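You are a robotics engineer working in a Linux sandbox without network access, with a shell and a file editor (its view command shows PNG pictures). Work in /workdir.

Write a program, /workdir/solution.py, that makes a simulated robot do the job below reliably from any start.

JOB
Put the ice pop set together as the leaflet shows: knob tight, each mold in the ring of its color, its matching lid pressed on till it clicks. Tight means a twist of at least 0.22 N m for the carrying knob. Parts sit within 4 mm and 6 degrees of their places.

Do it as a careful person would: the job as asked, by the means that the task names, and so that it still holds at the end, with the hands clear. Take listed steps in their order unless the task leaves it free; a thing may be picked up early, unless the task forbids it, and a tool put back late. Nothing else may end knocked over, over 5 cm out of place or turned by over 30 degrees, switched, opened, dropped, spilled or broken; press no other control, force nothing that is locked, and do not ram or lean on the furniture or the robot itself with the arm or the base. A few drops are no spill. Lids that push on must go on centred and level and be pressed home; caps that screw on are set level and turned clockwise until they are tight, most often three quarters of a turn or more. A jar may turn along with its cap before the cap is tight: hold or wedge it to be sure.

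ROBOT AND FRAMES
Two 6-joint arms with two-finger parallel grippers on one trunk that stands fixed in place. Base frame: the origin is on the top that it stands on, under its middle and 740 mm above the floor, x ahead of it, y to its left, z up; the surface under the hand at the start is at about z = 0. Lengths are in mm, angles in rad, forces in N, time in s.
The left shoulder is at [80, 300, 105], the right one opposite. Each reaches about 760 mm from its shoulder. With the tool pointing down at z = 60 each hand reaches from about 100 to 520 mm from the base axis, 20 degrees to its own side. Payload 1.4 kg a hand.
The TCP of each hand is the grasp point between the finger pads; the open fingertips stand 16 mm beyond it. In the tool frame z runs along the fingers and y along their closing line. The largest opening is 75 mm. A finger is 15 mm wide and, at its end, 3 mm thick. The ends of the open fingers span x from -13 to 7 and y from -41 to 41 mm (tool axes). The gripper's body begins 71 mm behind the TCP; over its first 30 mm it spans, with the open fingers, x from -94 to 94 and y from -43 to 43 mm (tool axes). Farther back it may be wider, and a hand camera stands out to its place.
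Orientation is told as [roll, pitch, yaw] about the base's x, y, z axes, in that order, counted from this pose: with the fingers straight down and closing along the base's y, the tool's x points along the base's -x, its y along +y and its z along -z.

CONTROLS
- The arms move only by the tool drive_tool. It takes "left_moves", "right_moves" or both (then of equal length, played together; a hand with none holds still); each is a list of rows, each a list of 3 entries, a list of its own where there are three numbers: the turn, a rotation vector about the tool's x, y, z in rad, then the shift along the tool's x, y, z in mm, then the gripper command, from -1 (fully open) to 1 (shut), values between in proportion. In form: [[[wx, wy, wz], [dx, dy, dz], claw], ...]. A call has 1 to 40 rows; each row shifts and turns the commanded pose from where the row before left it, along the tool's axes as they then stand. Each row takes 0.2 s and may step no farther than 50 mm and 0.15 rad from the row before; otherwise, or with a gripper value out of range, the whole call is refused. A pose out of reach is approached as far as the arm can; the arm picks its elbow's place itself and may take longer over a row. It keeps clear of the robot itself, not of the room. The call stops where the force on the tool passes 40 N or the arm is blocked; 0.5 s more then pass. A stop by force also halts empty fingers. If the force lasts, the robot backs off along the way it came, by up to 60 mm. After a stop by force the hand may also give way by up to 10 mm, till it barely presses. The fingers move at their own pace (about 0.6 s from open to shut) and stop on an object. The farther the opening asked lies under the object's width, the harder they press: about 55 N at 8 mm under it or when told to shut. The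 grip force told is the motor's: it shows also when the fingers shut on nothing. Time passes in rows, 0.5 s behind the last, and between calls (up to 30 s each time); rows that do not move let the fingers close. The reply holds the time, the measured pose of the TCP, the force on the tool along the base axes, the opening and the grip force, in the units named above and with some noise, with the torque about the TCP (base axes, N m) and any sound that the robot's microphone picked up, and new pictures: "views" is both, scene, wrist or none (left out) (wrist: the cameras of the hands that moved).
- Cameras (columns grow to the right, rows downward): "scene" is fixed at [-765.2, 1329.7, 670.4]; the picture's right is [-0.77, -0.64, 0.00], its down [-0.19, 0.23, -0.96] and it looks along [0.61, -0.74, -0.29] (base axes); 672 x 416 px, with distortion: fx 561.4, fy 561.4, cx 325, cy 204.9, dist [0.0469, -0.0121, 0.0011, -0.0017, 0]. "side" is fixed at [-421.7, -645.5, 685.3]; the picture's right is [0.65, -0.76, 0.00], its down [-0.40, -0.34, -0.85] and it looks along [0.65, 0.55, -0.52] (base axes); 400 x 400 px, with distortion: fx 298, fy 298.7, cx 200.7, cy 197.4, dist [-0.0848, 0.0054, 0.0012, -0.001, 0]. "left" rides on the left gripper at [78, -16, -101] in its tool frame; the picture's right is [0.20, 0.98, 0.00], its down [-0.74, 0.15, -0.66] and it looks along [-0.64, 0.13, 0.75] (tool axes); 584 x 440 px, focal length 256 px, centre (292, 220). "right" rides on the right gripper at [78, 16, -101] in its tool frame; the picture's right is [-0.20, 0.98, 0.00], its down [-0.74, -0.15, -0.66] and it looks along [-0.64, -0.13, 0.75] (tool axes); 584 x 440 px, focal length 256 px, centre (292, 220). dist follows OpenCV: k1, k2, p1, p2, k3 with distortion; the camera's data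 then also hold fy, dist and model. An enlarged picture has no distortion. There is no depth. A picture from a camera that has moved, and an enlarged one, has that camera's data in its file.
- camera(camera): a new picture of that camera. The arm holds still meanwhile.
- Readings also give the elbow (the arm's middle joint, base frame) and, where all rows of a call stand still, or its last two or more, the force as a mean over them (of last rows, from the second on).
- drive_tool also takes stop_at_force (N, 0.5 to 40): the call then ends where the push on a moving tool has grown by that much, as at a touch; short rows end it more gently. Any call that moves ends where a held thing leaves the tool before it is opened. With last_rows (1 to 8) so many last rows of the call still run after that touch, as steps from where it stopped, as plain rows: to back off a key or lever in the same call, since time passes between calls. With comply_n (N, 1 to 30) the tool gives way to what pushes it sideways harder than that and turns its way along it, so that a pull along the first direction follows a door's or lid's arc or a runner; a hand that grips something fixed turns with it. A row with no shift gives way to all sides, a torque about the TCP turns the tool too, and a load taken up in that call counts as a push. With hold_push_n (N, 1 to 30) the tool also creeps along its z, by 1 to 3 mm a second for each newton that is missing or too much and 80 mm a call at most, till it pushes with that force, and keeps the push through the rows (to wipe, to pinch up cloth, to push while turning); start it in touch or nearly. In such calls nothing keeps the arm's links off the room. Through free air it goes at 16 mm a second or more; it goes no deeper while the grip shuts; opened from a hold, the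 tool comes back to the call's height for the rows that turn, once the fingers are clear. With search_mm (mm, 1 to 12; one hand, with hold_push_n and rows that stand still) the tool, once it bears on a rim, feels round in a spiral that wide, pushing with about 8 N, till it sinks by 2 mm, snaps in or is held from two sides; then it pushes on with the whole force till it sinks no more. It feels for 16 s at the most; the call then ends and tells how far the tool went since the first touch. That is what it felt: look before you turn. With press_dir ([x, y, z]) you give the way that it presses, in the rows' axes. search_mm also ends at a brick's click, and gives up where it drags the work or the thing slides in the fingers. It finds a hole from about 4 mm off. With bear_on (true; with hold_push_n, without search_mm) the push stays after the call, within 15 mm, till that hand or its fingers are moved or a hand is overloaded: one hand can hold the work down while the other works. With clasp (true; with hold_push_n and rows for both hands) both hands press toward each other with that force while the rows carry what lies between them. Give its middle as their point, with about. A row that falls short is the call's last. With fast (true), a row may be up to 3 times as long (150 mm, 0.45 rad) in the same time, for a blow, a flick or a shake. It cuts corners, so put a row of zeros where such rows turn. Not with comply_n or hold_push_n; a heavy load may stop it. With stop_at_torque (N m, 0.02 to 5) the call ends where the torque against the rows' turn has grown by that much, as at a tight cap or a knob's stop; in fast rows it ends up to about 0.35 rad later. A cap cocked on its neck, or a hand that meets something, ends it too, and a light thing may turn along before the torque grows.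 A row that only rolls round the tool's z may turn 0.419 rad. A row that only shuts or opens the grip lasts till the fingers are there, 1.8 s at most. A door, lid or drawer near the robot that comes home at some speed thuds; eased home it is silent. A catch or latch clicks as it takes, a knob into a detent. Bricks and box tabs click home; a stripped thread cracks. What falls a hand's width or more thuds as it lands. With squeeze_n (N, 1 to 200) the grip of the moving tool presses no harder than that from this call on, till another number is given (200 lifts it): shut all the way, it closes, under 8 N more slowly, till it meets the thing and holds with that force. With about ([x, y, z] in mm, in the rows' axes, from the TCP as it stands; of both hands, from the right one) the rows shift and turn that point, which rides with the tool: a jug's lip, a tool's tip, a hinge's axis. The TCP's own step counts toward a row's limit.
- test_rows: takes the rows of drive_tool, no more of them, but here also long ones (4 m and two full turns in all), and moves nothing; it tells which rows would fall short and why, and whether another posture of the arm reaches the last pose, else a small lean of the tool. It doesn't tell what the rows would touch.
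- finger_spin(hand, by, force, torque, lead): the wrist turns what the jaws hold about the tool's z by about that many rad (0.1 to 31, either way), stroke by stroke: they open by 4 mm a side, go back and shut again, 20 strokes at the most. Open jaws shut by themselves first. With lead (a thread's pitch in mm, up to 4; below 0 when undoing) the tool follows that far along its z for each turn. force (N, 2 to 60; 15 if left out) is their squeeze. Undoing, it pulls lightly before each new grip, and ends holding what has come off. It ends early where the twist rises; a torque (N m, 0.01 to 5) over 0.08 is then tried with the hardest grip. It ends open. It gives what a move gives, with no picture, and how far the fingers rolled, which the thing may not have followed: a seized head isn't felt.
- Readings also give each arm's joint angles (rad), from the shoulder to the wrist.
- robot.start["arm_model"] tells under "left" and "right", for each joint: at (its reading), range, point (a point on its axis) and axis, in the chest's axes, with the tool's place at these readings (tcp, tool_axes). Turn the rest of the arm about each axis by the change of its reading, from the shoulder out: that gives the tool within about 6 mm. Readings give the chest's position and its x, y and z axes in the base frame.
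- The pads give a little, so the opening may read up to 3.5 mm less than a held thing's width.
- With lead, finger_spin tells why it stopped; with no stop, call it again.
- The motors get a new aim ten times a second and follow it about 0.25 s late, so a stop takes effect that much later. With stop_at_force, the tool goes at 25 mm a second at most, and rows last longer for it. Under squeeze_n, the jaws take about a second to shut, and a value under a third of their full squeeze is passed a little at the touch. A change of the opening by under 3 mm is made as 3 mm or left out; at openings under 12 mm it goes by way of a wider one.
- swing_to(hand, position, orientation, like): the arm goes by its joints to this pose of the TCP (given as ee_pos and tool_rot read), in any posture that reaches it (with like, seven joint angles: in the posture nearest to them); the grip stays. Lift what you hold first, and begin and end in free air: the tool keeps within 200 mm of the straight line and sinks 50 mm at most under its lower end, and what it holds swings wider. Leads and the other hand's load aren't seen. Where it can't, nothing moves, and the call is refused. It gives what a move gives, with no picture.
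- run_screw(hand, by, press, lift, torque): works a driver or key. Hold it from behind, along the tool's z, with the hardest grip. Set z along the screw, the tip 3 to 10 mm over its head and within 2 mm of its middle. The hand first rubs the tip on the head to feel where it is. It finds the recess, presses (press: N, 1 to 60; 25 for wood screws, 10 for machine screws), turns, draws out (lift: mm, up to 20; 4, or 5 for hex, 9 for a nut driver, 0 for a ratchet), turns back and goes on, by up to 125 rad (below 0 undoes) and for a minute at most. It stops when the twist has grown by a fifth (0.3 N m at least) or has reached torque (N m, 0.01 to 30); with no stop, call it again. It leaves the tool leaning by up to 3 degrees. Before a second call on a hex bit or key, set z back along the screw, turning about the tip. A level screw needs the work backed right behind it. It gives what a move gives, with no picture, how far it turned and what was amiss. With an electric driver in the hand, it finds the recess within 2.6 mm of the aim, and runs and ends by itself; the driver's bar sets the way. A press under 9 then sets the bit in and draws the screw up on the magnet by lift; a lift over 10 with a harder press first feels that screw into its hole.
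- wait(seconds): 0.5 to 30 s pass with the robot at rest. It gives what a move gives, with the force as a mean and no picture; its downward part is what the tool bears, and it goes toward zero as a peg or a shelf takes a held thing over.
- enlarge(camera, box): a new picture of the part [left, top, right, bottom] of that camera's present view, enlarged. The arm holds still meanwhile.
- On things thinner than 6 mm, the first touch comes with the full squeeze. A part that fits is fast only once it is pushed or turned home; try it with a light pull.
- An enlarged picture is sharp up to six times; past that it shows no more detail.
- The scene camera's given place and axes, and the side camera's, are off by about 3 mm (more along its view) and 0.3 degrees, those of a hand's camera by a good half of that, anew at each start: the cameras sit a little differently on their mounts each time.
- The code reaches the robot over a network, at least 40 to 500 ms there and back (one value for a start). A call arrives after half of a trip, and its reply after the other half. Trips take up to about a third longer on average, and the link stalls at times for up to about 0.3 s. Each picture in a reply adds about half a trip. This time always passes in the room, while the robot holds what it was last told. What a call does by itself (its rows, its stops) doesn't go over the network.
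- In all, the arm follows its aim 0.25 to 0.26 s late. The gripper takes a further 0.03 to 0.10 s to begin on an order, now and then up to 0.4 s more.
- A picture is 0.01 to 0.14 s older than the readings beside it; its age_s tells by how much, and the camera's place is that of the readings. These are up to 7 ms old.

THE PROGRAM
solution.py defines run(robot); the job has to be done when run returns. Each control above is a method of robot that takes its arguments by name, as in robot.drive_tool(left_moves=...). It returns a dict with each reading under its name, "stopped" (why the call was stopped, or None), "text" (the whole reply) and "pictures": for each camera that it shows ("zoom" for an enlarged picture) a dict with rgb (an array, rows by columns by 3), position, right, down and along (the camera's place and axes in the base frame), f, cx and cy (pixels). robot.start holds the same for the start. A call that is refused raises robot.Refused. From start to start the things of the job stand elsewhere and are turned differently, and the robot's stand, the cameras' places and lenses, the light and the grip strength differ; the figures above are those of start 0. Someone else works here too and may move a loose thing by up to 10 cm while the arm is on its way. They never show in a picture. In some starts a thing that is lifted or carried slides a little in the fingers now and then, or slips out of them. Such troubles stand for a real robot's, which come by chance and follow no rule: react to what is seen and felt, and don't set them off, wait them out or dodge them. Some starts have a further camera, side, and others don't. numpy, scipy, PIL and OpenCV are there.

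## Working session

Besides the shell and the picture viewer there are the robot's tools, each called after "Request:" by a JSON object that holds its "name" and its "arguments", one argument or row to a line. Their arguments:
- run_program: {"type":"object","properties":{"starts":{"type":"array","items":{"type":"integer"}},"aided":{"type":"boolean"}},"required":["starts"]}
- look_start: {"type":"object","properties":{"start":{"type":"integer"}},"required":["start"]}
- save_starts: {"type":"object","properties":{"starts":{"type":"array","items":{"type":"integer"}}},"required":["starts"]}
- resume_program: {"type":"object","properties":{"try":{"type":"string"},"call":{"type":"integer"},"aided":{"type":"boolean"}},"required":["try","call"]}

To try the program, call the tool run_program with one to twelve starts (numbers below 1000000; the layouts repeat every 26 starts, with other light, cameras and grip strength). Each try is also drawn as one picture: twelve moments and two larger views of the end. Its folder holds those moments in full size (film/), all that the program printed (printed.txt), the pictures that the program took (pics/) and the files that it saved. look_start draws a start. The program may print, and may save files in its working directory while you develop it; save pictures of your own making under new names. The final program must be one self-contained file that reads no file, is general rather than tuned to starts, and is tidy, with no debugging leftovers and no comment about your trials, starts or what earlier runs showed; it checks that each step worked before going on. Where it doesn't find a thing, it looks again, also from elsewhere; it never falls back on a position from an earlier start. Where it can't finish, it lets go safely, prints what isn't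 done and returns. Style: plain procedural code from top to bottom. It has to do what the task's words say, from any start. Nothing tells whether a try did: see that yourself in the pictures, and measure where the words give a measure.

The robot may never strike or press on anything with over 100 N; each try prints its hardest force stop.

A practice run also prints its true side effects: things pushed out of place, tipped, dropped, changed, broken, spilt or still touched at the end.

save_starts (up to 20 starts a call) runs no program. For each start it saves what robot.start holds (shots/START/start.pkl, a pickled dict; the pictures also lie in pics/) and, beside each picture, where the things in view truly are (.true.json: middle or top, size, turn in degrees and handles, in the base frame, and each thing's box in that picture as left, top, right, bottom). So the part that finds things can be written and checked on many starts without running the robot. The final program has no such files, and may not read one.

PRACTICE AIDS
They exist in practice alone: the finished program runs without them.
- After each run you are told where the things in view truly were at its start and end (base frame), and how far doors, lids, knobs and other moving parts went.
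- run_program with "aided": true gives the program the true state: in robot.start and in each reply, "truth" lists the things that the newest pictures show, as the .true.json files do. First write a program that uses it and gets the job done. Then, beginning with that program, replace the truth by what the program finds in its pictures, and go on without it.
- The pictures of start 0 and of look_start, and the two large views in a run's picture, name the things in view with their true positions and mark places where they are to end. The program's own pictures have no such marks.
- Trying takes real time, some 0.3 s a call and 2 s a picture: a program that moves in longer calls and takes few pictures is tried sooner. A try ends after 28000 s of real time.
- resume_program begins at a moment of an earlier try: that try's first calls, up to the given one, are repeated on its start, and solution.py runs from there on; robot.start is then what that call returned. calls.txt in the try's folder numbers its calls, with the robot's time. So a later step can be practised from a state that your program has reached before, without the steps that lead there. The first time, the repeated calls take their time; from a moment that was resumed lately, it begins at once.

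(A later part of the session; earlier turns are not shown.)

```bash
cd /workdir && cat src/p6_handling.py src/p7_job.py
```

```text
# ---------------------------------------------------------------- looking round

# Postures (yaw, lean, pitch, roll) of the left arm for looking; the right arm's are their mirror images.
FIRST_LOOKS = [(0, -0.25, 0.13, 1.3), (0, 0.05, 0.38, 0.6), (0, -0.25, 0.13, 0), (-0.45, 0.05, 0.38, 0),
               (-0.75, -0.25, 0.13, 0), (-1.35, -0.25, 0.13, 0)]


def look_posture(hand, yaw, lean, pitch, roll):
    side = 1 if hand == 'left' else -1
    return posture(side * yaw, lean, pitch, side * roll)


def travel(hand, goal, opening=WIDE):
    """Go through the air to a posture, with the other arm out of the way; an empty hand opens as told."""
    arm, other = arms[hand], HANDS[1 - HANDS.index(hand)]
    if np.abs(arms[other]['q'] - arms[other]['stays']).max() > 0.1 and goal is not PARKED:
        travel(other, PARKED, 0)
    if arm['adrift']:
        resync(hand)
    widest = arm['opening'] if arm['holds'] else max(opening, arm['opening'])
    way = find_way(hand, goal, widest)
    if not arm['holds'] and opening > arm['opening']:
        arm['claw'] = 1 - 2 * opening / WIDE
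    follow(hand, path_through(hand, way))
    if not arm['holds'] and opening < widest - 3:
        set_grip(hand, opening)


def study(view, names):
    """Check the named things in a view and look for those that are missing."""
    forget_remainder(view['hand'], view['q'])
    view['pose'] = camera_pose(view['hand'], view['q'])
    for name in [name for name in names if things[name]['votes']]:
        there = bool(confirm_stand(view)) if name == 'stand' and on_stand()[1:] else confirm(view, name)
        things[name]['votes'] += {True: 1, False: -1, None: 0}[there]
        if not things[name]['votes']:
            lose(name)
    for name in [name for name in names if not things[name]['votes']]:
        things[name]['votes'] = int(discover(view, name))


def find_table(views):
    """Walls may stand at the table's edges: long lines, beyond all things, where the tint changes."""
    lines = np.arange(-100, 1000, 5.0), np.arange(-1100, 1100, 5.0)
    points, tints = np.column_stack(grid(*lines, [0])), []
    for view in views:
        uv, depth = project(view, points)
        tint = np.log((view['image'][..., 0] + 8) / (view['image'][..., 2] + 8))
        tint = cv2.remap(cv2.blur(tint, (3, 3)), uv.reshape(len(lines[0]), -1, 2).astype(np.float32), None, 1)
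        tints.append(np.where(in_sight(view, uv, depth).reshape(tint.shape), tint, np.nan))
    spanned = np.vstack([hull_points(name)[:, :2] for name in known()] + [world['bounds'] * 0.9])
    for axis, way in ((0, 1), (1, 1), (1, -1)):
        across = np.moveaxis(tints, axis + 1, 0)
        rise = np.clip(across[4:] - across[:-4], -0.15, 0.15)
        strength = np.abs(np.nansum(rise, (1, 2))) / (np.isfinite(rise).sum((1, 2)) + 100)
        out, last = way * lines[axis][2:-2], (way * spanned[:, axis]).max()
        strength[(out < last) | (out > last + 450)] = 0
        edges = out[strength > max(0.7 * strength.max(), 0.02)]
        world['bounds'][int(way > 0), axis] = way * (edges.min() + 5 if len(edges) else last + 55)


def survey():
    """Raise the arms and look the table over; both arms keep within their own width of its middle."""
    for hand, arm in arms.items():
        slide(hand, shift(0, 0, 20) @ true_tool(hand))
        follow(hand, path_through(hand, [posture(arm['q'][0], 0.05, 0.5), PARKED]))
        resync(hand)
    views = []
    for hand, arm in arms.items():
        arm['claw'] = 1.0
        for look in FIRST_LOOKS:
            follow(hand, path_through(hand, [look_posture(hand, *look)]))
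            views.append(photograph(hand))
        follow(hand, path_through(hand, [PARKED]))
    for view in views:
        study(view, ['stand', 'holder'])
    for view in views:
        study(view, list(things))
    doubtful = [name for name, thing in things.items() if thing['votes'] < 3]
    for view in views:
        study(view, doubtful)
    find_table(views)
    for name in things:
        look_for(name, views)


def coverage(view, spots):
    """How well a view shows each of these spots, from 0 to 1."""
    rays = view['pose'][:3, 3] - spots
    seen = np.all([in_sight(view, *project(view, spots + aside)) for aside in circle(30, 0, 4)], 0)
    steep, near = 2.5 * unit(rays)[:, 2] - 0.9, 2.5 - np.linalg.norm(rays, axis=1) / 250
    return seen * np.clip(steep, 0, 1) * np.clip(near, 0, 1)


def viewpoints():
    """What either camera would see from each of many clear postures."""
    yaws, reaches, rolls = grid(np.arange(-2.1, 2.2, 0.35), range(3), (-1.3, -0.6, 0, 0.6, 1.3))
    leans = ((-0.45, 0.05), (-0.15, 0.2), (0.2, 0.5))
    postures = np.array([posture(yaw, *leans[k], roll) for yaw, k, roll in zip(yaws, reaches, rolls)])
    views = []
    for hand in HANDS:
        room, height = clearance(hand, postures, 0)
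        lens = world['robot'].start['pictures'][hand]
        views += [view_from(hand, q, 0, lens) for q in postures[(room > 18) & (height > CRUISE)]]
    return views


def look_for(name, earlier=()):
    """Look from one side after another, first where the thing was last, till two pictures show it."""
    thing, (low, high) = things[name], world['bounds']
    if thing['votes'] >= 2:
        return
    spots = np.column_stack(grid(np.arange(low[0], high[0] - 60, 25), np.arange(low[1] + 30, high[1] - 20, 25), [30]))
    looks = viewpoints()
    shows = np.array([coverage(view, spots) for view in looks])
    unseen, tried = np.ones(len(spots)), 0
    for view in earlier:
        unseen *= 1 - 0.9 * coverage(view, spots)
    for _ in range(18):
        last, weight = thing['pose'][:3, 3] if thing['votes'] else thing['last'], unseen
        if last is not None:
            away = np.linalg.norm((spots - last)[:, :2], axis=1)
            weight = np.exp(-away / 30) if thing['votes'] else unseen * (1 + 100 * (away < 130))
        best = (shows @ weight).argmax()
        unseen = unseen * (1 - 0.9 * shows[best])
        shows[best] = 0
        travel(looks[best]['hand'], looks[best]['q'], 0)
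        tried = tried + 1 if thing['votes'] else 0
        study(photograph(looks[best]['hand']), [name])
        if thing['votes'] >= 2:
            return
        if thing['votes'] and tried >= 3:
            lose(name)


def measure_held(hand, view, doubt=0.15):
    """See how a part lies in the fingers: as before, or else slid or swung. True if it is seen there."""
    name, tool = arms[hand]['holds'], true_tool(hand)
    thing, axes, best = things[name], tool[:3, :3], None
    slips = [(0, 0), (-9, 0), (9, 0), (0, 0.25), (0, -0.25), (-18, 0), (0, 0.5), (0, -0.5)]
    for size, least, shown, (slid, swung) in [(doubt, 0.62, 0.15, (0, 0))] + [(1, 0.68, 0.25, slip) for slip in slips]:
        start = tool @ shift(PAD) @ turn('y', swung) @ shift(-PAD) @ thing['held'] @ shift(0, 0, slid)
        play = np.c_[np.r_[axes, np.zeros((3, 3))], twists(axes.T, tool[:3, 3], start[:3, 3])]
        play = play * (4, 2, 4, 0.04, 0.12, 0.04) * size
        fit = fit_outline(view, name, start, play @ play.T)
        better = best is None or (fit['good'] > best['good'] + 0.08 and fit['count'] > best['count'] + 3)
        if better and convincing(fit, least, shown):
            best = fit
        if best and best['good'] > 0.82:
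            break
    if best:
        thing['held'] = inverse(tool) @ best['pose']
        carry_along(hand)
    return best is not None


def glance(hand):
    """Take a picture and bring the things near the hand up to date. Gives the names of those seen."""
    view, held = photograph(hand), arms[hand]['holds']
    seen = [held] if held and measure_held(hand, view) else []
    seen += confirm_stand(view)
    for name in known(held, 'leaflet', *on_stand()):
        middle = hull_points(name).mean(0)
        there = confirm(view, name) if np.linalg.norm(middle - view['pose'][:3, 3]) < 350 else None
        if there:
            things[name]['votes'] += 1
            seen.append(name)
        elif there is False:
            lose(name)
            things[name]['votes'] = int(discover(view, name, middle[:2] - 130, middle[:2] + 130))
    carry_along(hand)
    return seen


# ---------------------------------------------------------------- taking and leaving parts

def tool_for(name, place, lift=0.0):
    """The tool's pose that has the held part this high over a place."""
    return shift(0, 0, lift) @ place @ inverse(things[name]['held'])


def gripping(hand, name):
    return -7 < arms[hand]['opening'] - GRIPS[things[name]['kind']][0] < 4


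def doubt(name):
    """Have a thing looked at again before anything more is done with it."""
    things[name]['votes'] = min(things[name]['votes'], 1)


def reach_round(hand, name, grip, lift=HOVER):
    """Look at a part from over it and go straight down round it with open fingers."""
    thing = things[name]
    travel(hand, joints_for(hand, shift(0, 0, lift) @ thing['pose'] @ grip))
    if not thing['placed']:
        loosen([name], 2, 0.04)
    if not {name, 'stand' if thing['placed'] else name} & set(glance(hand)):
        doubt('stand' if thing['placed'] else name)
        raise Trouble(f'the {name} isn\'t where it was')
    if station_costs(hand, name, thing['pose'][None], grip[None], lift, spare=0, room=0.5)[0, 0] >= NEVER:
        raise Trouble(f'there is no room to take the {name} in this way')
    target = thing['pose'] @ grip
    arms[hand]['claw'] = 1 - 2 * (GRIPS[thing['kind']][0] + PLAY) / WIDE
    slide(hand, shift(0, 0, lift - 5) @ target, 15)
    slide(hand, shift(0, 0, 3) @ target, 50)
    settle(hand, target, 1.5, 3)


def pick_up(hand, name, grip):
    thing = things[name]
    reach_round(hand, name, grip)
    set_grip(hand, 0, squeeze_n=GRIPS[thing['kind']][3])
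    thing.update(handled=True, placed=False)
    if not gripping(hand, name):
        set_grip(hand, GRIPS[thing['kind']][0] + PLAY)
        doubt(name)
        raise Trouble(f'the fingers missed the {name}')
    held = inverse(true_tool(hand)) @ thing['pose']
    held[1, 3] -= apply(held, [grip[2, 3] * UP])[0, 1]  # the fingers centre it
    assume(name, thing['pose'], np.zeros(6))
    arms[hand]['holds'], thing['held'] = name, held
    slide(hand, shift(0, 0, HOVER) @ true_tool(hand), 70)
    if not (gripping(hand, name) and measure_held(hand, photograph(hand, hull_points(name)), 1)):
        raise Trouble(f'the {name} isn\'t seen in the fingers')


def rise(hand, lift=HOVER):
    """Go straight up, as far as the arm's reach allows."""
    poses = shift(0, 0, np.linspace(0, lift, 12)) @ true_tool(hand)
    within = np.cumprod(slack(joints_for(hand, poses[1:])) > 0).sum()
    if within:
        slide(hand, poses[within], 70)


def easiest(hand, name, places, lift=HOVER):
    """Of several places, the number of that which the held part gets to most easily."""
    costs = station_costs(hand, name, places, inverse(things[name]['held'])[None], lift, spare=0, room=0.5)
    if costs.min(initial=NEVER) >= NEVER:
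        raise Trouble(f'the {name} lies so in the fingers that it can\'t be put there')
    return costs.argmin()


def let_go(hand):
    """Stop pushing, open the fingers a little, go straight up and see where the part has come to rest."""
    arm = arms[hand]
    name, arm['holds'] = arm['holds'], None
    assume(name, things[name]['pose'], np.array([2.5, 2.5, 2.5, 0.04, 0.04, 0.04]))
    doubt(name)
    command(hand, [arm['q']])
    set_grip(hand, GRIPS[things[name]['kind']][0] + PLAY)
    rise(hand)
    glance(hand)


def set_down(hand, name, places):
    """Leave the held part on the table, at one of these places."""
    places = (places[:, None] @ SIDES).reshape(-1, 4, 4)
    place = places[easiest(hand, name, places)]
    travel(hand, joints_for(hand, tool_for(name, place, HOVER)))
    glance(hand)
    easiest(hand, name, place[None])
    if room_round(hull_points(name, place), 0, known(name)).min() < 3:
        raise Trouble(f'the spot for the {name} is no longer free')
    slide(hand, tool_for(name, place, 8), 50)
    slide(hand, tool_for(name, place, -2), 15)
    let_go(hand)


def put_aside(hand, name):
    """Leave the held part on a free spot: resting if it can be, else just as it hangs."""
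    places = spare_places(name)
    try:
        return set_down(hand, name, places)
    except Trouble:
        if arms[hand]['adrift']:
            raise
    hanging = shift(-hull_points(name).mean(0)) @ things[name]['pose']
    hanging[2, 3] -= hull_points(name, hanging)[:, 2].min() - 2
    places = (shift(places[:, :3, 3] * (1, 1, 0))[:, None] @ SIDES @ hanging).reshape(-1, 4, 4)
    set_down(hand, name, places[None, easiest(hand, name, places)])


def recover():
    """After a trouble: draw the hands back and empty them."""
    for hand, arm in arms.items():
        name = arm['holds']
        if arm['adrift']:
            resync(hand)
        if name and not gripping(hand, name):
            arm['holds'] = None
            lose(name)
        if not arm['holds'] and arm['claw'] == 1 and arm['opening'] > 4:
            set_grip(hand, min(arm['opening'] + PLAY, WIDE))
        room, height = clearance(hand, arm['q'][None], arm['opening'], load=load_of(hand), ignore=[arm['holds']])
        if room[0] < 15 or height[0] < 40:
            rise(hand)
        if arm['holds']:
            measure_held(hand, photograph(hand), 1)
            put_aside(hand, name)


# ---------------------------------------------------------------- fitting parts

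# For each kind, heights over its place: to look from, to aim from, to steer for, and to count as on.
STAGES = {'carrier': (50, 20, -8, 3.5), 'knob': (40, 21, 1, 11), 'mold': (HOVER, 14, -6, 4),
          'lid': (HOVER, 13, 0, 7)}
# How far a part that is on may lie off its place: along x, y and z, and tilted about x and y.
SEAT_PLAY = {'carrier': (0.4, 0.4, 0.3, 0.004, 0.004), 'knob': (0.5, 0.5, 10, 0.02, 0.02),
             'mold': (0.9, 0.9, 0.3, 0.004, 0.004), 'lid': (1, 1, 3, 0.02, 0.02)}
TIGHT = 0.42  # N m, as read: well over what is asked, with room for the joints' friction
TIPS = np.array([7.0, 0.0, 16.0])  # the fingertips' edge that is lowest when the tool leans outward


def off_place(name):
    """How far a part is beside and above its place, and how much it is tilted."""
    pose, goal = things[name]['pose'], goal_of(name)
    middle = [(0, 0, 0 if name == 'carrier' else LID_SHOULDER)]
    miss = (apply(pose, middle) - apply(goal, middle))[0]
    return np.hypot(*miss[:2]), miss[2], angle_between(pose[:3, 2], goal[:3, 2])


def is_on(name):
    """Whether a part sits on its place, if not yet fast."""
    beside, above, tilt = off_place(name)
    return beside < 6 and above < STAGES[things[name]['kind']][3] and tilt < 0.09


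def bearing_down(hand, q, point, force):
    """How far the joints' commands must lie beyond a posture to press straight down at a point."""
    frames = true_frames(hand, q)
    levers = np.cross(joint_axes(frames), point - frames[..., :6, :3, 3])[..., 2]
    return -1e-3 * force * levers / STIFFNESS


def lower_onto_place(hand, name):
    """Bring the held part over its place and lower it in stages, aiming anew at each."""
    kind = things[name]['kind']
    high, low, end, _ = STAGES[kind]
    turns = SIDES[::4] if kind == 'carrier' else SIDES
    turned = turns[easiest(hand, name, goal_of(name) @ turns, high)]

    def aim(lift):
        return tool_for(name, goal_of(name) @ turned, lift)

    def centre(lift, within):
        mouth = apply(things[name]['held'], [(0, 0, 50 if kind == 'lid' else 0)])[0]
        settle(hand, aim(lift), within, 5, mouth)

    travel(hand, joints_for(hand, aim(high)))
    if 'stand' not in glance(hand):
        doubt('stand')
        raise Trouble('the stand isn\'t where it was')
    easiest(hand, name, (goal_of(name) @ turned)[None], high - 10)
    centre(high - 5, 2.0)
    for _ in range(3):
        slide(hand, aim(low), 40)
        glance(hand)
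        centre(low, 0.9)
        slide(hand, aim(end), 15)
        glance(hand)
        if is_on(name):
            return
    raise Trouble(f'the {name} doesn\'t go onto its place')


def press_lid(name):
    """Press on a lid with a fingertip on each side of its handle, harder and harder till it clicks."""
    lid, leans = things[name], np.radians(np.arange(7.5, 46, 7.5))
    grips = (SIDES @ (shift(0, 0, LID_TOP + 4) @ turn('y', -leans) @ DOWN @ shift(-TIPS))[:, None]).reshape(-1, 4, 4)
    costs = []
    for hand in HANDS:
        yielding = bearing_down(hand, joints_for(hand, lid['pose'] @ grips), lid['pose'][:3, 3], 40)
        costs.append(station_costs(hand, name, lid['pose'][None], grips, 48)[0] + 6 * np.linalg.norm(yielding, axis=1))
    costs = np.array(costs) + whim(name, (2, len(grips))) / 2
    if costs.min() >= NEVER:
        raise Trouble(f'no hand can press on the {name}')
    k, best = np.unravel_index(costs.argmin(), costs.shape)
    hand = HANDS[k]
    reach_round(hand, name, grips[best], 48)
    set_grip(hand, 22)
    above = true_tool(hand)
    slide(hand, shift(0, 0, -5) @ lid['pose'] @ grips[best], 15)
    touching, tips = arms[hand]['command'], apply(above, [TIPS])[0]
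    for force in range(5, 41, 5):
        pressing = touching + bearing_down(hand, touching, tips, force)
        if command(hand, [pressing] * 2)['stopped'] or lid['clicked']:
            break
    if arms[hand]['adrift']:
        resync(hand)
    else:
        command(hand, between(pressing, touching, 4))
    slide(hand, above, 30)
    set_grip(hand, GRIPS['lid'][0] + PLAY)
    rise(hand, 48)
    assume(name, lid['pose'], np.array([1.5, 1.5, 2.5, 0.03, 0.03, 0.03]))
    glance(hand)
    if not lid['clicked']:
        lid.update(placed=False, votes=1)
        raise Trouble(f'the {name} hasn\'t clicked')


def knob_strokes():
    """The hand, and its grips along the longest clockwise stroke that it can make on the knob."""
    knob, best = things['knob']['pose'], (0, None, None)
    leans = [grip for grip in grips_of('knob')[0] if 0.2 < grip[0, 2] < 0.55 and grip[2, 2] < 0]
    for hand in HANDS:
        facing = azimuth(knob[:3, 3] - foot(hand)[:3, 3]) - azimuth(knob[:3, 0])
        for grip in leans:
            grips = turn('z', facing + np.arange(15, -16, -1) * 0.1) @ grip
            fine = station_costs(hand, 'knob', knob[None], grips, 10, spare=0.1, room=3)[0] < NEVER
            fine[:] = [fine[min(k, 15):max(k, 15) + 1].all() for k in range(31)]
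            worth = fine.sum() - 10 * grip[0, 2]
            if fine.sum() > 8 and worth > best[0]:
                best = worth, hand, grips[fine]
    if best[1] is None:
        raise Trouble('no hand can turn the knob')
    return best[1:]


def tighten_knob():
    """Screw the knob down stroke by stroke, bearing on it so that the stand doesn't turn along."""
    hand, grips = knob_strokes()
    arm, knob, width = arms[hand], things['knob'], GRIPS['knob'][0]
    stroke, middle = np.arange(len(grips)) * -0.1, len(grips) // 2

    def postures(angles):
        level = aligned(knob['pose'], UP)
        level[:2, 3] = goal_of('knob')[:2, 3]
        return joints_for(hand, level @ turn('z', angles) @ grips[0])

    def pressed(angles, force):
        q = postures(angles)
        return with_lead(hand, q) + bearing_down(hand, q, knob['pose'][:3, 3], force)

    reach_round(hand, 'knob', grips[middle], 32)
    at, snug, tight = stroke[middle], False, False
    for _ in range(int(60 / -stroke[-1]) + 4):
        follow(hand, postures(np.linspace(at, 0, int(-at / 0.14) + 2)))
        assume('knob', knob['pose'], np.array([1.5, 1.5, 1.5, 0.02, 0.02, 0.001]))
        if 'knob' in glance(hand) and not is_on('knob'):
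            break
        settle(hand, true_tool(hand, postures(0.0)), 1.2, 2)
        set_grip(hand, 0, squeeze_n=36)
        if not gripping(hand, 'knob'):
            break
        if snug:  # go on in small steps and read the twist after each
            for step in pressed(np.arange(0, -0.7, -0.035), 20):
                stopped = command(hand, [step])['stopped']
                tight = not stopped and arm['twist'] > TIGHT
                if tight or stopped:
                    break
            snug = False
        else:
            steps = pressed(stroke, 14)
            command(hand, steps[:2])
            snug = bool(command(hand, steps[2:], stop_at_torque=0.15)['stopped']) or arm['twist'] > 0.22
        angles = np.arange(0, stroke[-1] - 0.1, -0.02)
        at = angles[np.abs(postures(angles) - arm['q']).max(1).argmin()]
        if not arm['adrift']:
            command(hand, between(arm['command'], postures(at), 2))
        set_grip(hand, width + 14)
        if arm['adrift']:
            resync(hand)
        if tight:
            break
    set_grip(hand, width + PLAY)
    rise(hand, 40)
    assume('knob', knob['pose'], np.array([1.5, 1.5, 2.5, 0.02, 0.02, 0.001]))
    loosen(on_stand(), 3, 0.1)
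    if 'stand' not in glance(hand):
        doubt('stand')
    if not tight or off_place('knob')[1] > 2.5:
        knob.update(placed=False, votes=1)
        raise Trouble('the knob isn\'t tight')


# ---------------------------------------------------------------- the job

STEPS = [['carrier'], ['knob']] + [[f'{color} {kind}' for color in colors]
                                   for kind in ('mold', 'lid') for colors in (COLORS[:3], COLORS[3:])]


def undone():
    """The parts still to be fitted, step by step."""
    steps = [[name for name in step if not things[name]['fast']] for step in STEPS]
    return [step for step in steps if step]


def advance(name):
    """Do the next thing that a part needs: find it, carry it one leg of its way, or make it fast."""
    thing, world['part'] = things[name], name
    for needed in ('stand', name):
        look_for(needed)
        if not things[needed]['votes']:
            raise Trouble(f'the {needed} is nowhere to be seen')
    if thing['placed'] or is_on(name):
        tie(name, base_of(name), goal_of(name), SEAT_PLAY[thing['kind']])
        thing['placed'] = True
        if thing['kind'] == 'knob':
            tighten_knob()
        if thing['kind'] == 'lid':
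            press_lid(name)
        thing['fast'] = True
        return
    hand, grip, via = plan_route(name)
    thing['clicked'] = False
    pick_up(hand, name, grip)
    if via is None:
        lower_onto_place(hand, name)
        let_go(hand)
    else:
        set_down(hand, name, via[None])


def clear_up():
    """Get the hands free and clear after a trouble, even if that brings new ones."""
    for _ in range(4):
        try:
            return recover()
        except Trouble as trouble:
            print(f'{trouble}; drawing back')
    for hand, arm in arms.items():
        if arm['holds']:
            name, arm['holds'] = arm['holds'], None
            set_grip(hand, WIDE)
            lose(name)


def attempt(step, *arguments):
    """Run a step; after a trouble, tell of it and get the hands free. True if the step worked."""
    try:
        step(*arguments)
    except Trouble as trouble:
        print(trouble)
        clear_up()
        return False
    return True


def run(robot):
    wake_up(robot)
    any(attempt(survey) for _ in range(3))
    for _ in range(120):
        if not undone():
            break
        name = min(undone()[0], key=lambda name: things[name]['troubles'])
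        if things[name]['troubles'] >= 8:
            break
        things[name]['troubles'] += not attempt(advance, name)
    for hand in HANDS:
        any(attempt(travel, hand, PARKED, 0) for _ in range(3))
    print('not done: ' + ', '.join(sum(undone(), [])) if undone() else 'the set is put together')
```

```bash
cd /workdir && cat src/p4_vision.py; cat dev/harness.py dev/build.py; cat dev/t26.py dev/t27.py
```

```text
# ---------------------------------------------------------------- pictures

# For the six colors and wood: hue and its tolerance (degrees), the least and the full saturation.
HUES = np.array([(0, 15, 0.25, 0.55), (24, 10, 0.3, 0.62), (50, 12, 0.3, 0.62), (127, 40, 0.18, 0.42),
                 (220, 26, 0.25, 0.52), (272, 28, 0.18, 0.42), (36, 14, 0.21, 0.37)], np.float32)


def view_from(hand, q, opening, picture):
    """A picture with its camera's true place in a posture, and a mask of what the robot leaves free."""
    view = dict(hand=hand, q=q, image=picture['rgb'], f=picture['f'],
                centre=np.array([picture['cx'], picture['cy']]) - 0.5)
    view['pose'] = camera_pose(hand, q)
    fingers = [finger_corners(side, opening) for side in (1, -1)]
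    solids = [corners(PALM)] + [finger[k:k + 8] for finger in fingers for k in (0, 4, 8, 12)]
    tool = true_tool(hand, q)
    hidden = silhouette(view, [apply(tool, solid) for solid in solids], 0.016 * view['f'])
    balls = robot_balls(hand)
    for uv, depth, size in zip(*project(view, balls[:, :3]), balls[:, 3]):
        if depth > 2 * size:
            cv2.circle(hidden, uv.astype(int).tolist(), int(0.8 * size * view['f'] / depth), 1, -1)
    view['free'] = hidden == 0
    return view


def view_of(hand, picture):
    arm = arms[hand]
    arm['q'] = solve(inverse(arm['foot']) @ picture_pose(picture) @ inverse(arm['mount']))
    forget_remainder(hand, arm['q'])
    carry_along(hand)
    balanced = picture['rgb'].astype(np.float32) * arm['gains']
    return view_from(hand, arm['q'], arm['opening'], dict(picture, rgb=balanced))


def balance_white(hand, picture):
    """The gripper is gray, so its color in a picture tells the cast of light and camera."""
    view = view_of(hand, picture)
    gripper = cv2.erode((~view['free']).astype(np.uint8), np.ones((21, 21))) > 0
    gripper[:int(view['centre'][1]) + 30] = False
    gray = view['image'][gripper].mean(0)
    arms[hand]['gains'] *= gray.mean() / gray


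def photograph(hand, points=None):
    """A view from the hand's camera, enlarged round the points if there are any."""
    robot, arm = world['robot'], arms[hand]
    if points is None:
        return view_of(hand, robot.camera(camera=hand)['pictures'][hand])
    lens = robot.start['pictures'][hand]
    size = np.array(lens['rgb'].shape[1::-1], float)
    whole = dict(pose=camera_pose(hand, arm['q']), f=lens['f'], centre=size / 2)
    uv = np.clip(project(whole, points)[0], 0, size)
    half = size / 2 * np.clip(((np.ptp(uv, axis=0) + 36) / size).max(), 0.25, 1)
    middle = np.clip((uv.min(0) + uv.max(0)) / 2, half, size - half)
    reply = robot.enlarge(camera=hand, box=np.r_[middle - half, middle + half].tolist())
    return view_of(hand, reply['pictures']['zoom'])


def project(view, points):
    """Pixels and depths of points."""
    local = apply(inverse(view['pose']), points)
    return local[..., :2] / np.maximum(local[..., 2:], 5) * view['f'] + view['centre'], local[..., 2]


def silhouette(view, solids, margin):
    """Mask of convex solids, each given by points, widened by some pixels."""
    mask = np.zeros(view['image'].shape[:2], np.uint8)
    for points in solids:
        uv, depth = project(view, points)
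        if depth.min() > 5:
            hull = cv2.convexHull(np.round(uv).astype(np.int32))
            cv2.fillConvexPoly(mask, hull, 1)
            cv2.polylines(mask, [hull], True, 1, int(2 * margin) + 1)
    return mask


def in_sight(view, uv, depth):
    height, width = view['free'].shape
    inside = (depth > 20) & (uv > 4).all(-1) & (uv < (width - 5, height - 5)).all(-1)
    column, row = np.where(inside, uv.T, 0).astype(int)
    return inside & view['free'][row, column]


def likeness(pixels, paint):
    """How much pixels look like a paint: 0 to 1 for hues, a log of brightness for white and black."""
    hue, saturation, _ = np.moveaxis(cv2.cvtColor(pixels, cv2.COLOR_RGB2HSV), -1, 0)
    wanted, tolerance, least, full = np.moveaxis(HUES[np.minimum(paint, WOOD)], -1, 0)
    off = np.abs((hue - wanted + 180) % 360 - 180)
    colored = np.clip(1.5 - off / tolerance, 0, 1) * np.clip((saturation - least) / (full - least), 0, 1)
    bright = 1.5 * np.log(pixels.mean(-1) + 8)
    return np.where(paint == WHITE, bright - 1.5 * saturation, np.where(paint == BLACK, -bright, colored))


# ---------------------------------------------------------------- fitting outlines

def cast(view, uv, name, pose):
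    """Depth and paint of a thing along the rays through these pixels."""
    thing, local = things[name], inverse(pose) @ view['pose']
    origin = local[:3, 3]
    rays = np.c_[(uv - view['centre']) / view['f'], np.ones(len(uv))] @ local[:3, :3].T + 1e-9
    if thing['kind'] in BOXES:
        ends = (BOXES[thing['kind']] - origin)[:, None] / rays
        enter, leave = ends.min(0).max(-1), ends.max(0).min(-1)
        return np.where((enter < leave) & (enter > 0), enter, np.inf), np.full(len(uv), thing['paint'])
    dx, dy, dz = rays.T[..., None]
    x, y, r0, z0, r1, z1, paint = thing['faces'].T
    ox, oy, flat = origin[0] - x, origin[1] - y, z0 == z1
    slope = (r1 - r0) / np.where(flat, 1, z1 - z0)
    r = r0 + slope * (origin[2] - z0)
    a, b = dx * dx + dy * dy - (slope * dz) ** 2, ox * dx + oy * dy - slope * dz * r
    square = b * b - a * (ox * ox + oy * oy - r * r)
    root = np.sqrt(np.abs(square))
    depth = (z0 - origin[2]) / dz
    off = np.hypot(ox + depth * dx, oy + depth * dy)
    depth = np.where(flat & ((off - r0) * (off - r1) <= 0) & (depth > 0), depth, np.inf)
    for hit in ((root - b) / a, (-root - b) / a):
        z = origin[2] + hit * dz
        valid = ~flat & (square > 0) & ((z - z0) * (z - z1) <= 0) & (hit > 0)
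        depth = np.where(valid, np.minimum(depth, hit), depth)
    return depth.min(1), paint[depth.argmin(1)]


def edge_points(thing, eye, step):
    """Points, tangents and paints along every edge that may be part of a thing's outline."""
    pieces = []
    if thing['kind'] in BOXES:
        ends = corners(BOXES[thing['kind']])
        for i, j in zip(*np.nonzero(np.triu((ends[:, None] != ends).sum(-1) == 1))):
            points = np.linspace(ends[i], ends[j], int(np.linalg.norm(ends[j] - ends[i]) / step) + 2)
            pieces.append((points[1:-1], ends[j] - ends[i], thing['paint']))
    faces = thing['faces'][thing['faces'][:, 6] != PLAIN]
    for x, y, r, z, paint in np.unique(np.r_[faces[:, [0, 1, 2, 3, 6]], faces[:, [0, 1, 4, 5, 6]]], axis=0):
        if r > 0:
            points = circle(r, z, max(8, int(2 * np.pi * r / step)), (x, y))
            pieces.append((points, np.cross(UP, points - (x, y, z)), paint))
    for x, y, r0, z0, r1, z1, paint in faces[np.abs(faces[:, 5] - faces[:, 3]) > step]:
        cosine = (r0 + (r1 - r0) / (z1 - z0) * (eye[2] - z0)) / np.hypot(eye[0] - x, eye[1] - y)
        for side in (1, -1) if abs(cosine) < 1 else ():
            a = np.arctan2(eye[1] - y, eye[0] - x) + side * np.arccos(cosine)
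            low, high = (np.array([x + r * np.cos(a), y + r * np.sin(a), z]) for r, z in ((r0, z0), (r1, z1)))
            points = np.linspace(low, high, int(abs(z1 - z0) / step) + 2)
            pieces.append((points[1:-1], high - low, paint))
    return (np.vstack([points for points, _, _ in pieces]),
            np.vstack([np.broadcast_to(along, points.shape) for points, along, _ in pieces]),
            np.concatenate([np.full(len(points), int(paint)) for points, _, paint in pieces]))


def outline(view, name, pose, others):
    """Visible points of a thing's outline, their outward normals and paints, and their share of it."""
    eye = (inverse(pose) @ view['pose'])[:3, 3]
    step = max(3 * np.linalg.norm(eye) / view['f'], np.ptp(hull_points(name, pose), axis=0).max() / 45)
    points, tangents, paints = edge_points(things[name], eye, step)
    points = apply(pose, points)
    uv, depth = project(view, points)
    along = project(view, points + 1e-3 * unit(tangents) @ pose[:3, :3].T)[0] - uv
    normals = unit(1e3 * along[:, ::-1] * (1, -1))
    aside = 0.12 * view['f'] / np.maximum(depth, 5)[:, None] * normals
    sides = [cast(view, uv + way * aside, name, pose) for way in (-1, 1)]
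    on = [(paint == paints) & (np.abs(hit - depth) < 4) for hit, paint in sides]
    off = [np.isinf(hit) | ((paint != paints) & (hit > depth - 2)) for hit, paint in sides]
    normals[on[1] & off[0]] *= -1
    keep = np.flatnonzero((on[0] & off[1]) | (on[1] & off[0]))
    whole = max(len(keep), 1)
    keep = keep[in_sight(view, uv[keep], depth[keep])]
    for other in others:
        hit, paint = cast(view, uv[keep] + 2.5 * normals[keep], other, things[other]['pose'])
        keep = keep[np.isinf(hit) | ((hit > depth[keep] - 1) & (paint != paints[keep]))]
        keep = keep[cast(view, uv[keep] - 2.5 * normals[keep], other, things[other]['pose'])[0] > depth[keep] - 1]
    return points[keep], normals[keep], paints[keep], len(keep) / whole


def seek_edges(view, uv, normals, paints, reach):
    """How far along each normal the paint ends (pixels), and whether it does."""
    along = np.arange(-reach - 3, reach + 3.01, 0.5)
    where = (uv[:, None] + along[:, None] * normals[:, None]).astype(np.float32)
    pixels = cv2.remap(view['image'], where, None, cv2.INTER_LINEAR, borderMode=cv2.BORDER_REPLICATE)
    like = likeness(pixels, paints[:, None])
    drop = (like[:, :-12] + like[:, 2:-10] + like[:, 4:-8] - like[:, 8:-4] - like[:, 10:-2] - like[:, 12:]) / 3
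    row = np.arange(len(uv))
    best = (drop * np.exp(-0.5 * (along[6:-6] / (reach + 1)) ** 2)).argmax(1)
    found = drop[row, best] > 0.3
    near = pixels[row[:, None], best[:, None] + np.arange(13)]
    profile = (near * unit(near[:, 2] - near[:, 10])[:, None]).sum(-1)
    slope = np.maximum(profile[:, :-2] - profile[:, 2:], 0)
    peak = slope[:, 2:-2].argmax(1)
    mass = slope[row[:, None], peak[:, None] + np.arange(5)]
    mass = np.maximum(mass - 0.3 * mass[:, 2:3], 0) + 1e-6
    return along[best + peak + 3] + 0.5 * mass @ np.arange(-2, 3) / mass.sum(1), found


def overlapping(view, name, pose):
    """The known things that may hide part of this one."""
    def bounds(points):
        uv, depth = project(view, points)
        return uv.min(0) - 15, uv.max(0) + 15, depth.max()
    low, high, _ = bounds(hull_points(name, pose))
    boxes = {other: bounds(hull_points(other)) for other in known(name)}
    return [other for other, (a, b, depth) in boxes.items() if depth > 20 and (a < high).all() and (b > low).all()]


def fit_outline(view, name, start, spread):
    """Fit a thing's outline to the picture, from a pose with this covariance.

    Gives the pose, how well it fits, and what the picture says about it (weight, pull).
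    """
    others, pose = overlapping(view, name, start), start
    prior = np.zeros((7, 7))
    prior[:6, :6] = inverse(spread + FIT_FLOOR)
    scale = view['f'] / np.linalg.norm(start[:3, 3] - view['pose'][:3, 3])
    prior[6, 6] = (0.25 + 0.1 * scale) ** -2  # all edges may seem a little too far out or in
    first = float(np.clip(2 * scale * np.sqrt(np.trace(spread[:3, :3])), 5, 7 + view['f'] / 45))
    for reach in np.round([first, 0.7 * first, 0.45 * first + 1, 3, 2, 2]):
        points, normals, paints, shown = outline(view, name, pose, others)
        if len(points) < 15:
            return dict(pose=pose, good=0.0, shown=0.0, count=0, odd=0.0)
        uv, depth = project(view, points)
        miss, found = seek_edges(view, uv, normals, paints, reach)
        slant = -((uv - view['centre']) * normals).sum(1)
        push = np.c_[normals * view['f'], slant] / depth[:, None] @ view['pose'][:3, :3].T
        J = np.c_[push, np.cross(points - pose[:3, 3], push), np.ones(len(push))]
        come, step = np.r_[gap(start, pose), 0], np.zeros(7)
        for width in np.maximum(reach * np.array([0.7, 0.4, 0.25, 0.2]), 0.6):
            w = found / (1 + ((miss - J @ step) / width) ** 2) ** 2 * min(1, 60 / len(J)) / width ** 2
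            weight, pull = J.T @ (J * w[:, None]), J.T @ (w * miss)
            step = np.linalg.solve(weight + prior, pull - prior @ come)
        pose = nudge(pose, step[:6])
    fits = found & (np.abs(miss - J @ step) < 0.7 + 0.15 * scale)
    pull = pull + weight @ come
    bias = weight[:6, 6] / (weight[6, 6] + prior[6, 6])
    moved = gap(start, pose)
    faint = paints >= WHITE  # shadows and pale grounds swallow black and white edges
    good = np.where(faint, 0.3, 1) @ fits / np.where(faint, 0.3 * 0.75, 1).sum()
    return dict(pose=pose, good=good, shown=shown, count=fits.sum(), odd=moved @ prior[:6, :6] @ moved,
                weight=weight[:6, :6] - np.outer(bias, weight[6, :6]), pull=pull[:6] - bias * pull[6])


# ---------------------------------------------------------------- finding things

CELL = 5.0
ON_TABLE = np.array([12, 12, 0.5, 0.008, 0.008, 0.25])
LEANING = np.array([12, 12, 1.5, 0.08, 0.08, 0.25])
NEAR_PLACE = np.array([4, 4, 4, 0.08, 0.08, 0.1])


def paint_map(view, paint):
    """Likeness to a paint all over the picture; white and black count by contrast."""
    if paint not in view.setdefault('maps', {}):
        like, free = likeness(view['image'], np.array(paint)), view['free'].astype(np.float32)
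        if paint in (WHITE, BLACK):
            like = like - cv2.blur(like * free, (121, 121)) / (cv2.blur(free, (121, 121)) + 1e-3)
            like = np.clip(like, -1, 1) * (cv2.cvtColor(view['image'], cv2.COLOR_RGB2HSV)[..., 1] < 0.5)
        view['maps'][paint] = cv2.GaussianBlur((like * free).astype(np.float32), (0, 0), 1.2)
    return view['maps'][paint]


def search(view, name, low, high):
    """Resting poses between two corners of the table that look like the thing, the best first."""
    thing, layers = things[name], {}
    probes = probes_of(thing['kind'], thing['paint'])
    for part in on_stand()[1:] if name == 'stand' else ():
        if things[part]['paint'] < WOOD:
            seat = inverse(thing['pose']) @ things[part]['pose']
            probes += [(apply(seat, points), paint, weight / 4)
                       for points, paint, weight in probes_of(things[part]['kind'], things[part]['paint'])]
    pad = int(max(np.linalg.norm(points, axis=1).max() for points, _, _ in probes) / CELL) + 2
    size = ((np.array(high) - low) / CELL).astype(int) + 1
    twins = [hull_points(other) for other in known(name) if things[other]['paint'] == thing['paint'] < WOOD]
    unexplained = silhouette(view, twins, 2) == 0
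    cells = np.array(grid(*(low[k] + CELL * np.arange(-pad, size[k] + pad) for k in (0, 1)))).T

    def layer(paint, level):
        if (paint, level) not in layers:
            uv = project(view, np.c_[cells, np.full(len(cells), 6.0 * level)])[0].astype(np.float32)
            layers[paint, level] = cv2.remap(paint_map(view, paint) * unexplained,
                                             uv.reshape(*(size + 2 * pad), 2), None, cv2.INTER_LINEAR)
        return layers[paint, level]

    found = []
    for height, tilt, yaws in RESTS[thing['kind']]:
        scores = np.zeros((len(yaws), *size), np.float32)
        for score, yaw in zip(scores, yaws):
            for points, paint, weight in probes:
                steps = apply(rest_pose(height, tilt, yaw), points) / (CELL, CELL, 6) + (pad, pad, 0)
                for i, j, level in np.round(steps).astype(int).tolist():
                    score += np.float32(weight / len(points)) * layer(paint, level)[i:i + size[0], j:j + size[1]]
        for _ in range(5):
            k, i, j = np.unravel_index(scores.argmax(), scores.shape)
            spot = shift(low[0] + CELL * i, low[1] + CELL * j, 0)
            found.append((scores[k, i, j], spot @ rest_pose(height, tilt, yaws[k])))
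            if abs(tilt - 90) < 10:  # it may as well lie the other way round
                end = turn('z', np.radians(yaws[k])) @ shift(DRUMS[thing['kind']][-1][2], 0, 0)
                found.append((scores[k, i, j], spot @ end @ rest_pose(height, tilt, 180)))
            scores[:, max(i - 5, 0):i + 6, max(j - 5, 0):j + 6] = 0
    found.sort(key=lambda pair: -pair[0])
    return [pose for score, pose in found[:14] if score > max(0.35, 0.6 * found[0][0])]


def rest_spread(name, pose):
    """How little a resting thing's pose is known before its outline is fitted."""
    leans = things[name]['kind'] == 'leaflet' or (things[name]['kind'] == 'lid' and pose[2, 2] > 0.9)
    return LEANING if leans else ON_TABLE


def convincing(fit, least=0.7, shown=0.55):
    return fit['good'] >= least and fit['shown'] >= shown and fit['count'] >= 16 and fit['odd'] < 40


def spread_in(view, name, pose, own=None):
    """Covariance of a thing's pose relative to the camera; own is its spread if it is new."""
    H = sensitivity(view, pose[:3, 3], name if own is None else None)
    return H @ world['spread'] @ H.T + (0 if own is None else np.diag(own ** 2))


def discover(view, name, low=(-40, -850), high=(740, 850)):
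    """Look for a thing anywhere in a part of the table, and in its place if it was handled. True if found."""
    if name == 'stand' and things[name]['pose'] is not None:
        return find_stand_again(view, low, high)
    guesses, best = [(pose, rest_spread(name, pose), 0.55) for pose in search(view, name, low, high)], None
    if things[name]['handled']:
        guesses.append((goal_of(name) @ shift(0, 0, 3), NEAR_PLACE, 0.3))
    for pose, spread, shown in guesses:
        fit = fit_outline(view, name, pose, spread_in(view, name, pose, spread))
        if convincing(fit, 0.7, shown) and (best is None or fit['good'] > best[2]['good']):
            best = pose, spread, fit
    if best:
        assume(name, *best[:2])
        learn(view, name, best[2])
    return best is not None


def confirm(view, name, least=0.65, shown=0.3):
    """Refine a known thing's pose. True if it is there, False if not, None if it can't be told."""
    pose = things[name]['pose']
    fit = fit_outline(view, name, pose, spread_in(view, name, pose))
    if convincing(fit, least, shown):
        learn(view, name, fit)
        return True
    return False if fit['shown'] > 0.6 and (fit['good'] < 0.5 or fit['odd'] >= 40) else None


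def confirm_stand(view, sideways=1.5, twist=0.02):
    """Refine the stand with the parts on it, which may have slid together. Gives the names of those seen."""
    loosen(on_stand(), sideways, twist)
    seen = [name for name in on_stand() if confirm(view, name, shown=0.15)]
    return seen + ['stand'] if set(seen) - {'knob'} else []


def find_stand_again(view, low, high):
    """Look for the stand, with all that is on it, in a part of the table. True if it is found."""
    before = things['stand']['pose']
    guesses, counts = [before] + search(view, 'stand', low, high), []
    for guess in guesses:
        move_stand(guess)
        poses = {name: things[name]['pose'] for name in on_stand() if things[name]['paint'] not in (WHITE, BLACK)}
        fits = [fit_outline(view, name, pose, spread_in(view, name, pose, ON_TABLE / 2)) for name, pose in poses.items()]
        counts.append(sum(fit['count'] for fit in fits if convincing(fit, 0.7, 0.15)))
    found = max(counts) > 60
    move_stand(guesses[np.argmax(counts)] if found else before)
    return found and bool(confirm_stand(view, 8, 0.12))
"""development only: logs, checkpoints"""
import sys,pickle,time,os;sys.path.insert(0,'/workdir/dev')
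import lib
from dv import *
LOG=[];VIEWS=[];T0=time.time()
class Spy:
    def __init__(s,robot,n=0): s.r=robot;s.start=robot.start;s.Refused=robot.Refused;s.n=n;s.clock=0;s.last=None;s.live=hasattr(robot,'drive_tool')
    def __getattr__(s,k):
        f=getattr(s.r,k)
        def call(**a):
            s.n+=1;r=f(**a);s.clock=r.get('clock',s.clock)
            if 'clock' in r: s.last=r
            LOG.append((s.n,k,a,{x:v for x,v in r.items() if x!='pictures'},{h:dict(command=arms[h]['command'],lead=arms[h]['lead'].copy()) for h in arms}))
            ex=[l for l in r.get('text','').split('\n') if l and not re.match(r'(left|right)[_ ]|clock|chest|picture|stops so far|stopped in',l)]
            if r.get('stopped') or (ex and k not in('camera','enlarge')): say('   #',k,(r.get('stopped') or '')[:110],[e[:150] for e in ex])
            return r
        return call
def state(): return pickle.dumps(({k:v for k,v in world.items() if k!='robot'},arms,things))
def checkpoint(tag):
    r=world['robot'];st={k:v for k,v in r.start.items()}
    pickle.dump((r.n,state(),st),open(f'ck_{tag}.pkl','wb'));say('== checkpoint',tag)
GAINS={}
def gains_for(start):
    keep=state() if arms else None;r=world.get('robot');wake_up(Fake(start));GAINS.update({h:arms[h]['gains'] for h in HANDS});world['robot']=r
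    if keep: load(keep)
def load(st):
    w,a,t=pickle.loads(st)
    for h in a: a[h].setdefault('gains',GAINS.get(h))
    world.update(w);arms.clear();arms.update(a);things.clear();things.update(t)
    world.setdefault('part',None)
    for th in things.values():
        th['faces']=faces_of(th['kind'],th['paint'])
        for k,v in dict(last=None,troubles=0,handled=False,clicked=False,fast=False).items(): th.setdefault(k,v)
def restore(robot,f):
    n,st,start=pickle.load(open('/workdir/runs/'+f,'rb'));arms.clear();gains_for(start);VIEWS.clear();load(st);spy=Spy(robot,n);spy.start=start;world['robot']=spy;return spy
_view_of=lib.view_of
def view_of_(hand,p):
    v=_view_of(hand,p)
    if isinstance(world['robot'],Spy) and world['robot'].live:
        q=dict(p,rgb=cv2.imencode('.png',p['rgb'])[1])
        with open('views.pkl','ab') as f: pickle.dump((world['robot'].n,hand,q,state()),f)
    return v
def views_of(run):
    if not os.path.exists(f'/workdir/runs/{run}/views.pkl'): yield from pickle.load(open(f'/workdir/runs/{run}/log.pkl','rb'))[1];return
    with open(f'/workdir/runs/{run}/views.pkl','rb') as f:
        while True:
            try: n,h,p,st=pickle.load(f)
            except EOFError: return
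            yield n,h,Lazy(p),st
class Lazy(dict):
    def __getitem__(s,k):
        v=dict.__getitem__(s,k)
        return cv2.imdecode(v,1) if k=='rgb' and v.ndim<3 else v
def log_of(run): return pickle.load(open(f'/workdir/runs/{run}/log.pkl','rb'))[0]
lib.view_of=view_of_
def dump():
    import resource;u=resource.getrusage(resource.RUSAGE_SELF);say(f'cpu {u.ru_utime+u.ru_stime:.0f} s, rss {u.ru_maxrss/1e3:.0f} MB, real {time.time()-T0:.0f} s');pickle.dump((LOG,VIEWS),open('log.pkl','wb'))
def replay(run,n):
    "state and view of picture call n"
    V=views_of(run)
    if not GAINS:
        import glob;gains_for(pickle.load(open(glob.glob(f'/workdir/runs/*_{run.split("_")[1]}/ck_*.pkl')[0],'rb'))[2])
    for k,h,p,st in V:
        if k==n: load(st);return _view_of(h,p)
def rel(name,goal): d=gap(goal,things[name]['pose']);return f'{d[:3]} tilt {np.degrees(angle_between(goal[:3,2],things[name]["pose"][:3,2])):.1f}'
class R: Refused=Exception;start=None
def survey_views(run):
    V=[v for v in views_of(run) if v[0]>0];restore(R(),f'{run}/ck_survey.pkl');vs=[];keep=state()
    for k,h,p,st in V[:12]:
        arms[h]['opening']=0;vs.append(_view_of(h,p))
    load(keep);return vs
def truth_of(s):
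    sys.path.insert(0,'/workdir');d=os.getcwd();os.chdir('/workdir')
    from showtruth import truth
    T=truth(s%26);os.chdir(d);return T

def say(*a):
    r=world.get('robot')
    with open('log.txt','a') as f: print(f"{getattr(r,'n',0):4d} {getattr(r,'clock',0):6.0f}",*a,file=f)
def lean_of(G): return round(float(np.degrees(np.arctan2(np.hypot(*G[:2,2]),-G[2,2]))))
def watch():
    "wrap the library's steps with log lines"
    def wrap(name,after,before=None):
        f=getattr(lib,name)
        def g(*a,**k):
            if before: before(*a,**k)
            r=f(*a,**k)
            if after: after(r,*a,**k)
            return r
        setattr(lib,name,g)
    def at(n): return None if things[n]['pose'] is None else f"{centre(n).round()} tilt {np.degrees(angle_between(things[n]['pose'][:3,2],UP)):.0f} v{things[n]['votes']}"
    wrap('plan_route',lambda r,n:say(n,at(n),r[0],'lean',lean_of(r[1]),'' if r[2] is None else f'via {centre(n,r[2]).round()} tilt {np.degrees(angle_between(r[2][:3,2],UP)):.0f}'))
    wrap('pick_up',lambda r,h,n,G:say('   held',arms[h]['opening'],gap(np.eye(4),things[n]['held']@G)))
    def gl(r,h):
        n=world['part']
        if n and things[n]['pose'] is not None and things['stand']['pose'] is not None and off_place(n)[0]<30: say('     glance',n in r,'stand' in r,np.array(off_place(n)),arms[h]['twist'] if n=='knob' else '')
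        elif n and n not in r: say('     glance: no',n,at(n))
    wrap('glance',gl)
    wrap('lose',None,lambda n:world['part'] and say('   lose',n,at(n)))
    wrap('study',lambda r,v,ns:len(ns)==1 and say('   study',ns[0],v['hand'],at(ns[0])))
    wrap('survey',lambda r:(say('survey',world['bounds'].ravel(),{n:t['votes'] for n,t in things.items() if t['votes']<2}),checkpoint('survey')))
    wrap('advance',lambda r,n:things[n]['fast'] and checkpoint(n.replace(' ','_')))
    wrap('reach_round',lambda r,h,n,G,*a:things[n]['placed'] and say('   round',n,h,'lean',lean_of(G)))
    def pl(r,n):
        k=[l for l in LOG[-16:] if 'snap' in str(l[3].get('heard'))]
        if k: say('   force',[max(l[3][h+'_wrist_force'][2] for h in HANDS) for l in LOG[-16:] if l[0]<=k[0][0] and 'clock' in l[3]][-4:])
    wrap('press_lid',pl)
    def out(*a): say('!!',*a);print(*a)
    lib.print=out
import glob
src=''.join(open(f).read() for f in sorted(glob.glob('/workdir/src/p*.py')))
open('/workdir/dev/lib.py','w').write(src.rstrip()+'\n')
"offline: plan the whole job from survey checkpoints"
from harness import *
import glob
from multiprocessing import Pool
ORDER=['carrier','knob']+[f'{c} {k}' for k in('mold','lid') for c in COLORS]
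def one(run):
    restore(R(),f'{run}/ck_survey.pkl');out=[];t0=time.time()
    for h in HANDS: arms[h]['q']=PARKED
    for n in ORDER:
        if things[n]['pose'] is None: out.append(n+' unknown');things[n]['pose']=goal_of(n);things[n]['placed']=True;continue
        s=n[0]+n.split()[-1][0]+':'
        try:
            for leg in range(5):
                c=0;h,G,via=plan_route(n);s+=f'{h[0]}{np.degrees(np.arctan2(G[0,2]*0+np.hypot(*G[:2,2]),-G[2,2])):.0f}'+(f'({c:.1f})' if leg==0 else '')
                T=things[n]['pose']@G;q=joints_for(h,shift(0,0,HOVER)@T);find_way(h,q,WIDE)
                if via is None: break
                things[n]['pose']=via
        except Trouble as e: s+=f' !!{e} at {centre(n).round()} '
        things[n]['pose']=goal_of(n);things[n]['placed']=True;out.append(s)
        if n=='knob':
            try: h,g=knob_strokes();out.append(f'turn {h[0]}{len(g)}')
            except Trouble as e: out.append(f'!!{e}')
    return f'{run} {time.time()-t0:.0f}s stand {things["stand"]["pose"][:2,3].round()} '+' '.join(out)
if __name__=='__main__':
    with Pool(2) as p:
        for r in p.imap(one,sys.argv[1:] or [r.split('/')[-1] for r in sorted(glob.glob('/workdir/runs/013_*'))]): print(r,flush=True)
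"why no grip: t27.py run ck name"
from harness import *
def why(name,grips,width,P=None):
    P=things[name]['pose'] if P is None else P
    for hand in HANDS:
        tools=P@grips;ok=(tools[:,2,2]<-0.2)&(np.abs(tools[:,2,1])<0.55)
        sl=np.min([slack(joints_for(hand,shift(0,0,l)@tools)) for l in (0,30,66)],0);s0=slack(joints_for(hand,tools))
        idx=np.flatnonzero(ok&(s0>0));print(' ',hand,'orient',ok.sum(),'ik0',len(idx),'ik66',(ok&(sl>0.02)).sum())
        if not len(idx): continue
        q=joints_for(hand,tools[idx]);op=width+PLAY
        res={'self':clearance(hand,q,op,list(things))[0],'table':clearance(hand,q,op,list(things))[1]*3}
        for o in known(name):
            r=clearance(hand,q,op,[k for k in things if k!=o])[0]
            if (r<res['self']-.1).any(): res[o]=np.where(r<res['self']-.1,r,25)
        tot=np.min(list(res.values()),0)
        for k in np.argsort(-tot)[:3]:
            print('    lean',lean_of(grips[idx[k]]),'down',round(float(np.degrees(np.arccos(-tools[idx[k],2,2])))),'q',q[k],'sl %.2f %.2f'%(s0[idx[k]],sl[idx[k]]),{o:round(float(r[k]),1) for o,r in res.items() if r[k]<12})
if __name__=='__main__':
  for run,ck,name in [('026_start8','orange_mold','yellow mold'),('026_start14','orange_lid','yellow lid'),('026_start21','orange_lid','yellow lid'),('026_start16','carrier','knob'),('026_start17','carrier','knob'),('013_start11','survey','blue lid')]:
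    restore(R(),f'{run}/ck_{ck}.pkl');P=things[name]['pose'];print(run,name,centre(name),'axis',P[:3,2],'leaflet',things['leaflet']['pose'][:3,3],world['bounds'].ravel())
    leans,_=grips_of(things[name]['kind']);why(name,(SIDES@leans[:,None]).reshape(-1,4,4),GRIPS[things[name]['kind']][0])
  print(true_frames('left',PARKED)[:,:3,3])
```

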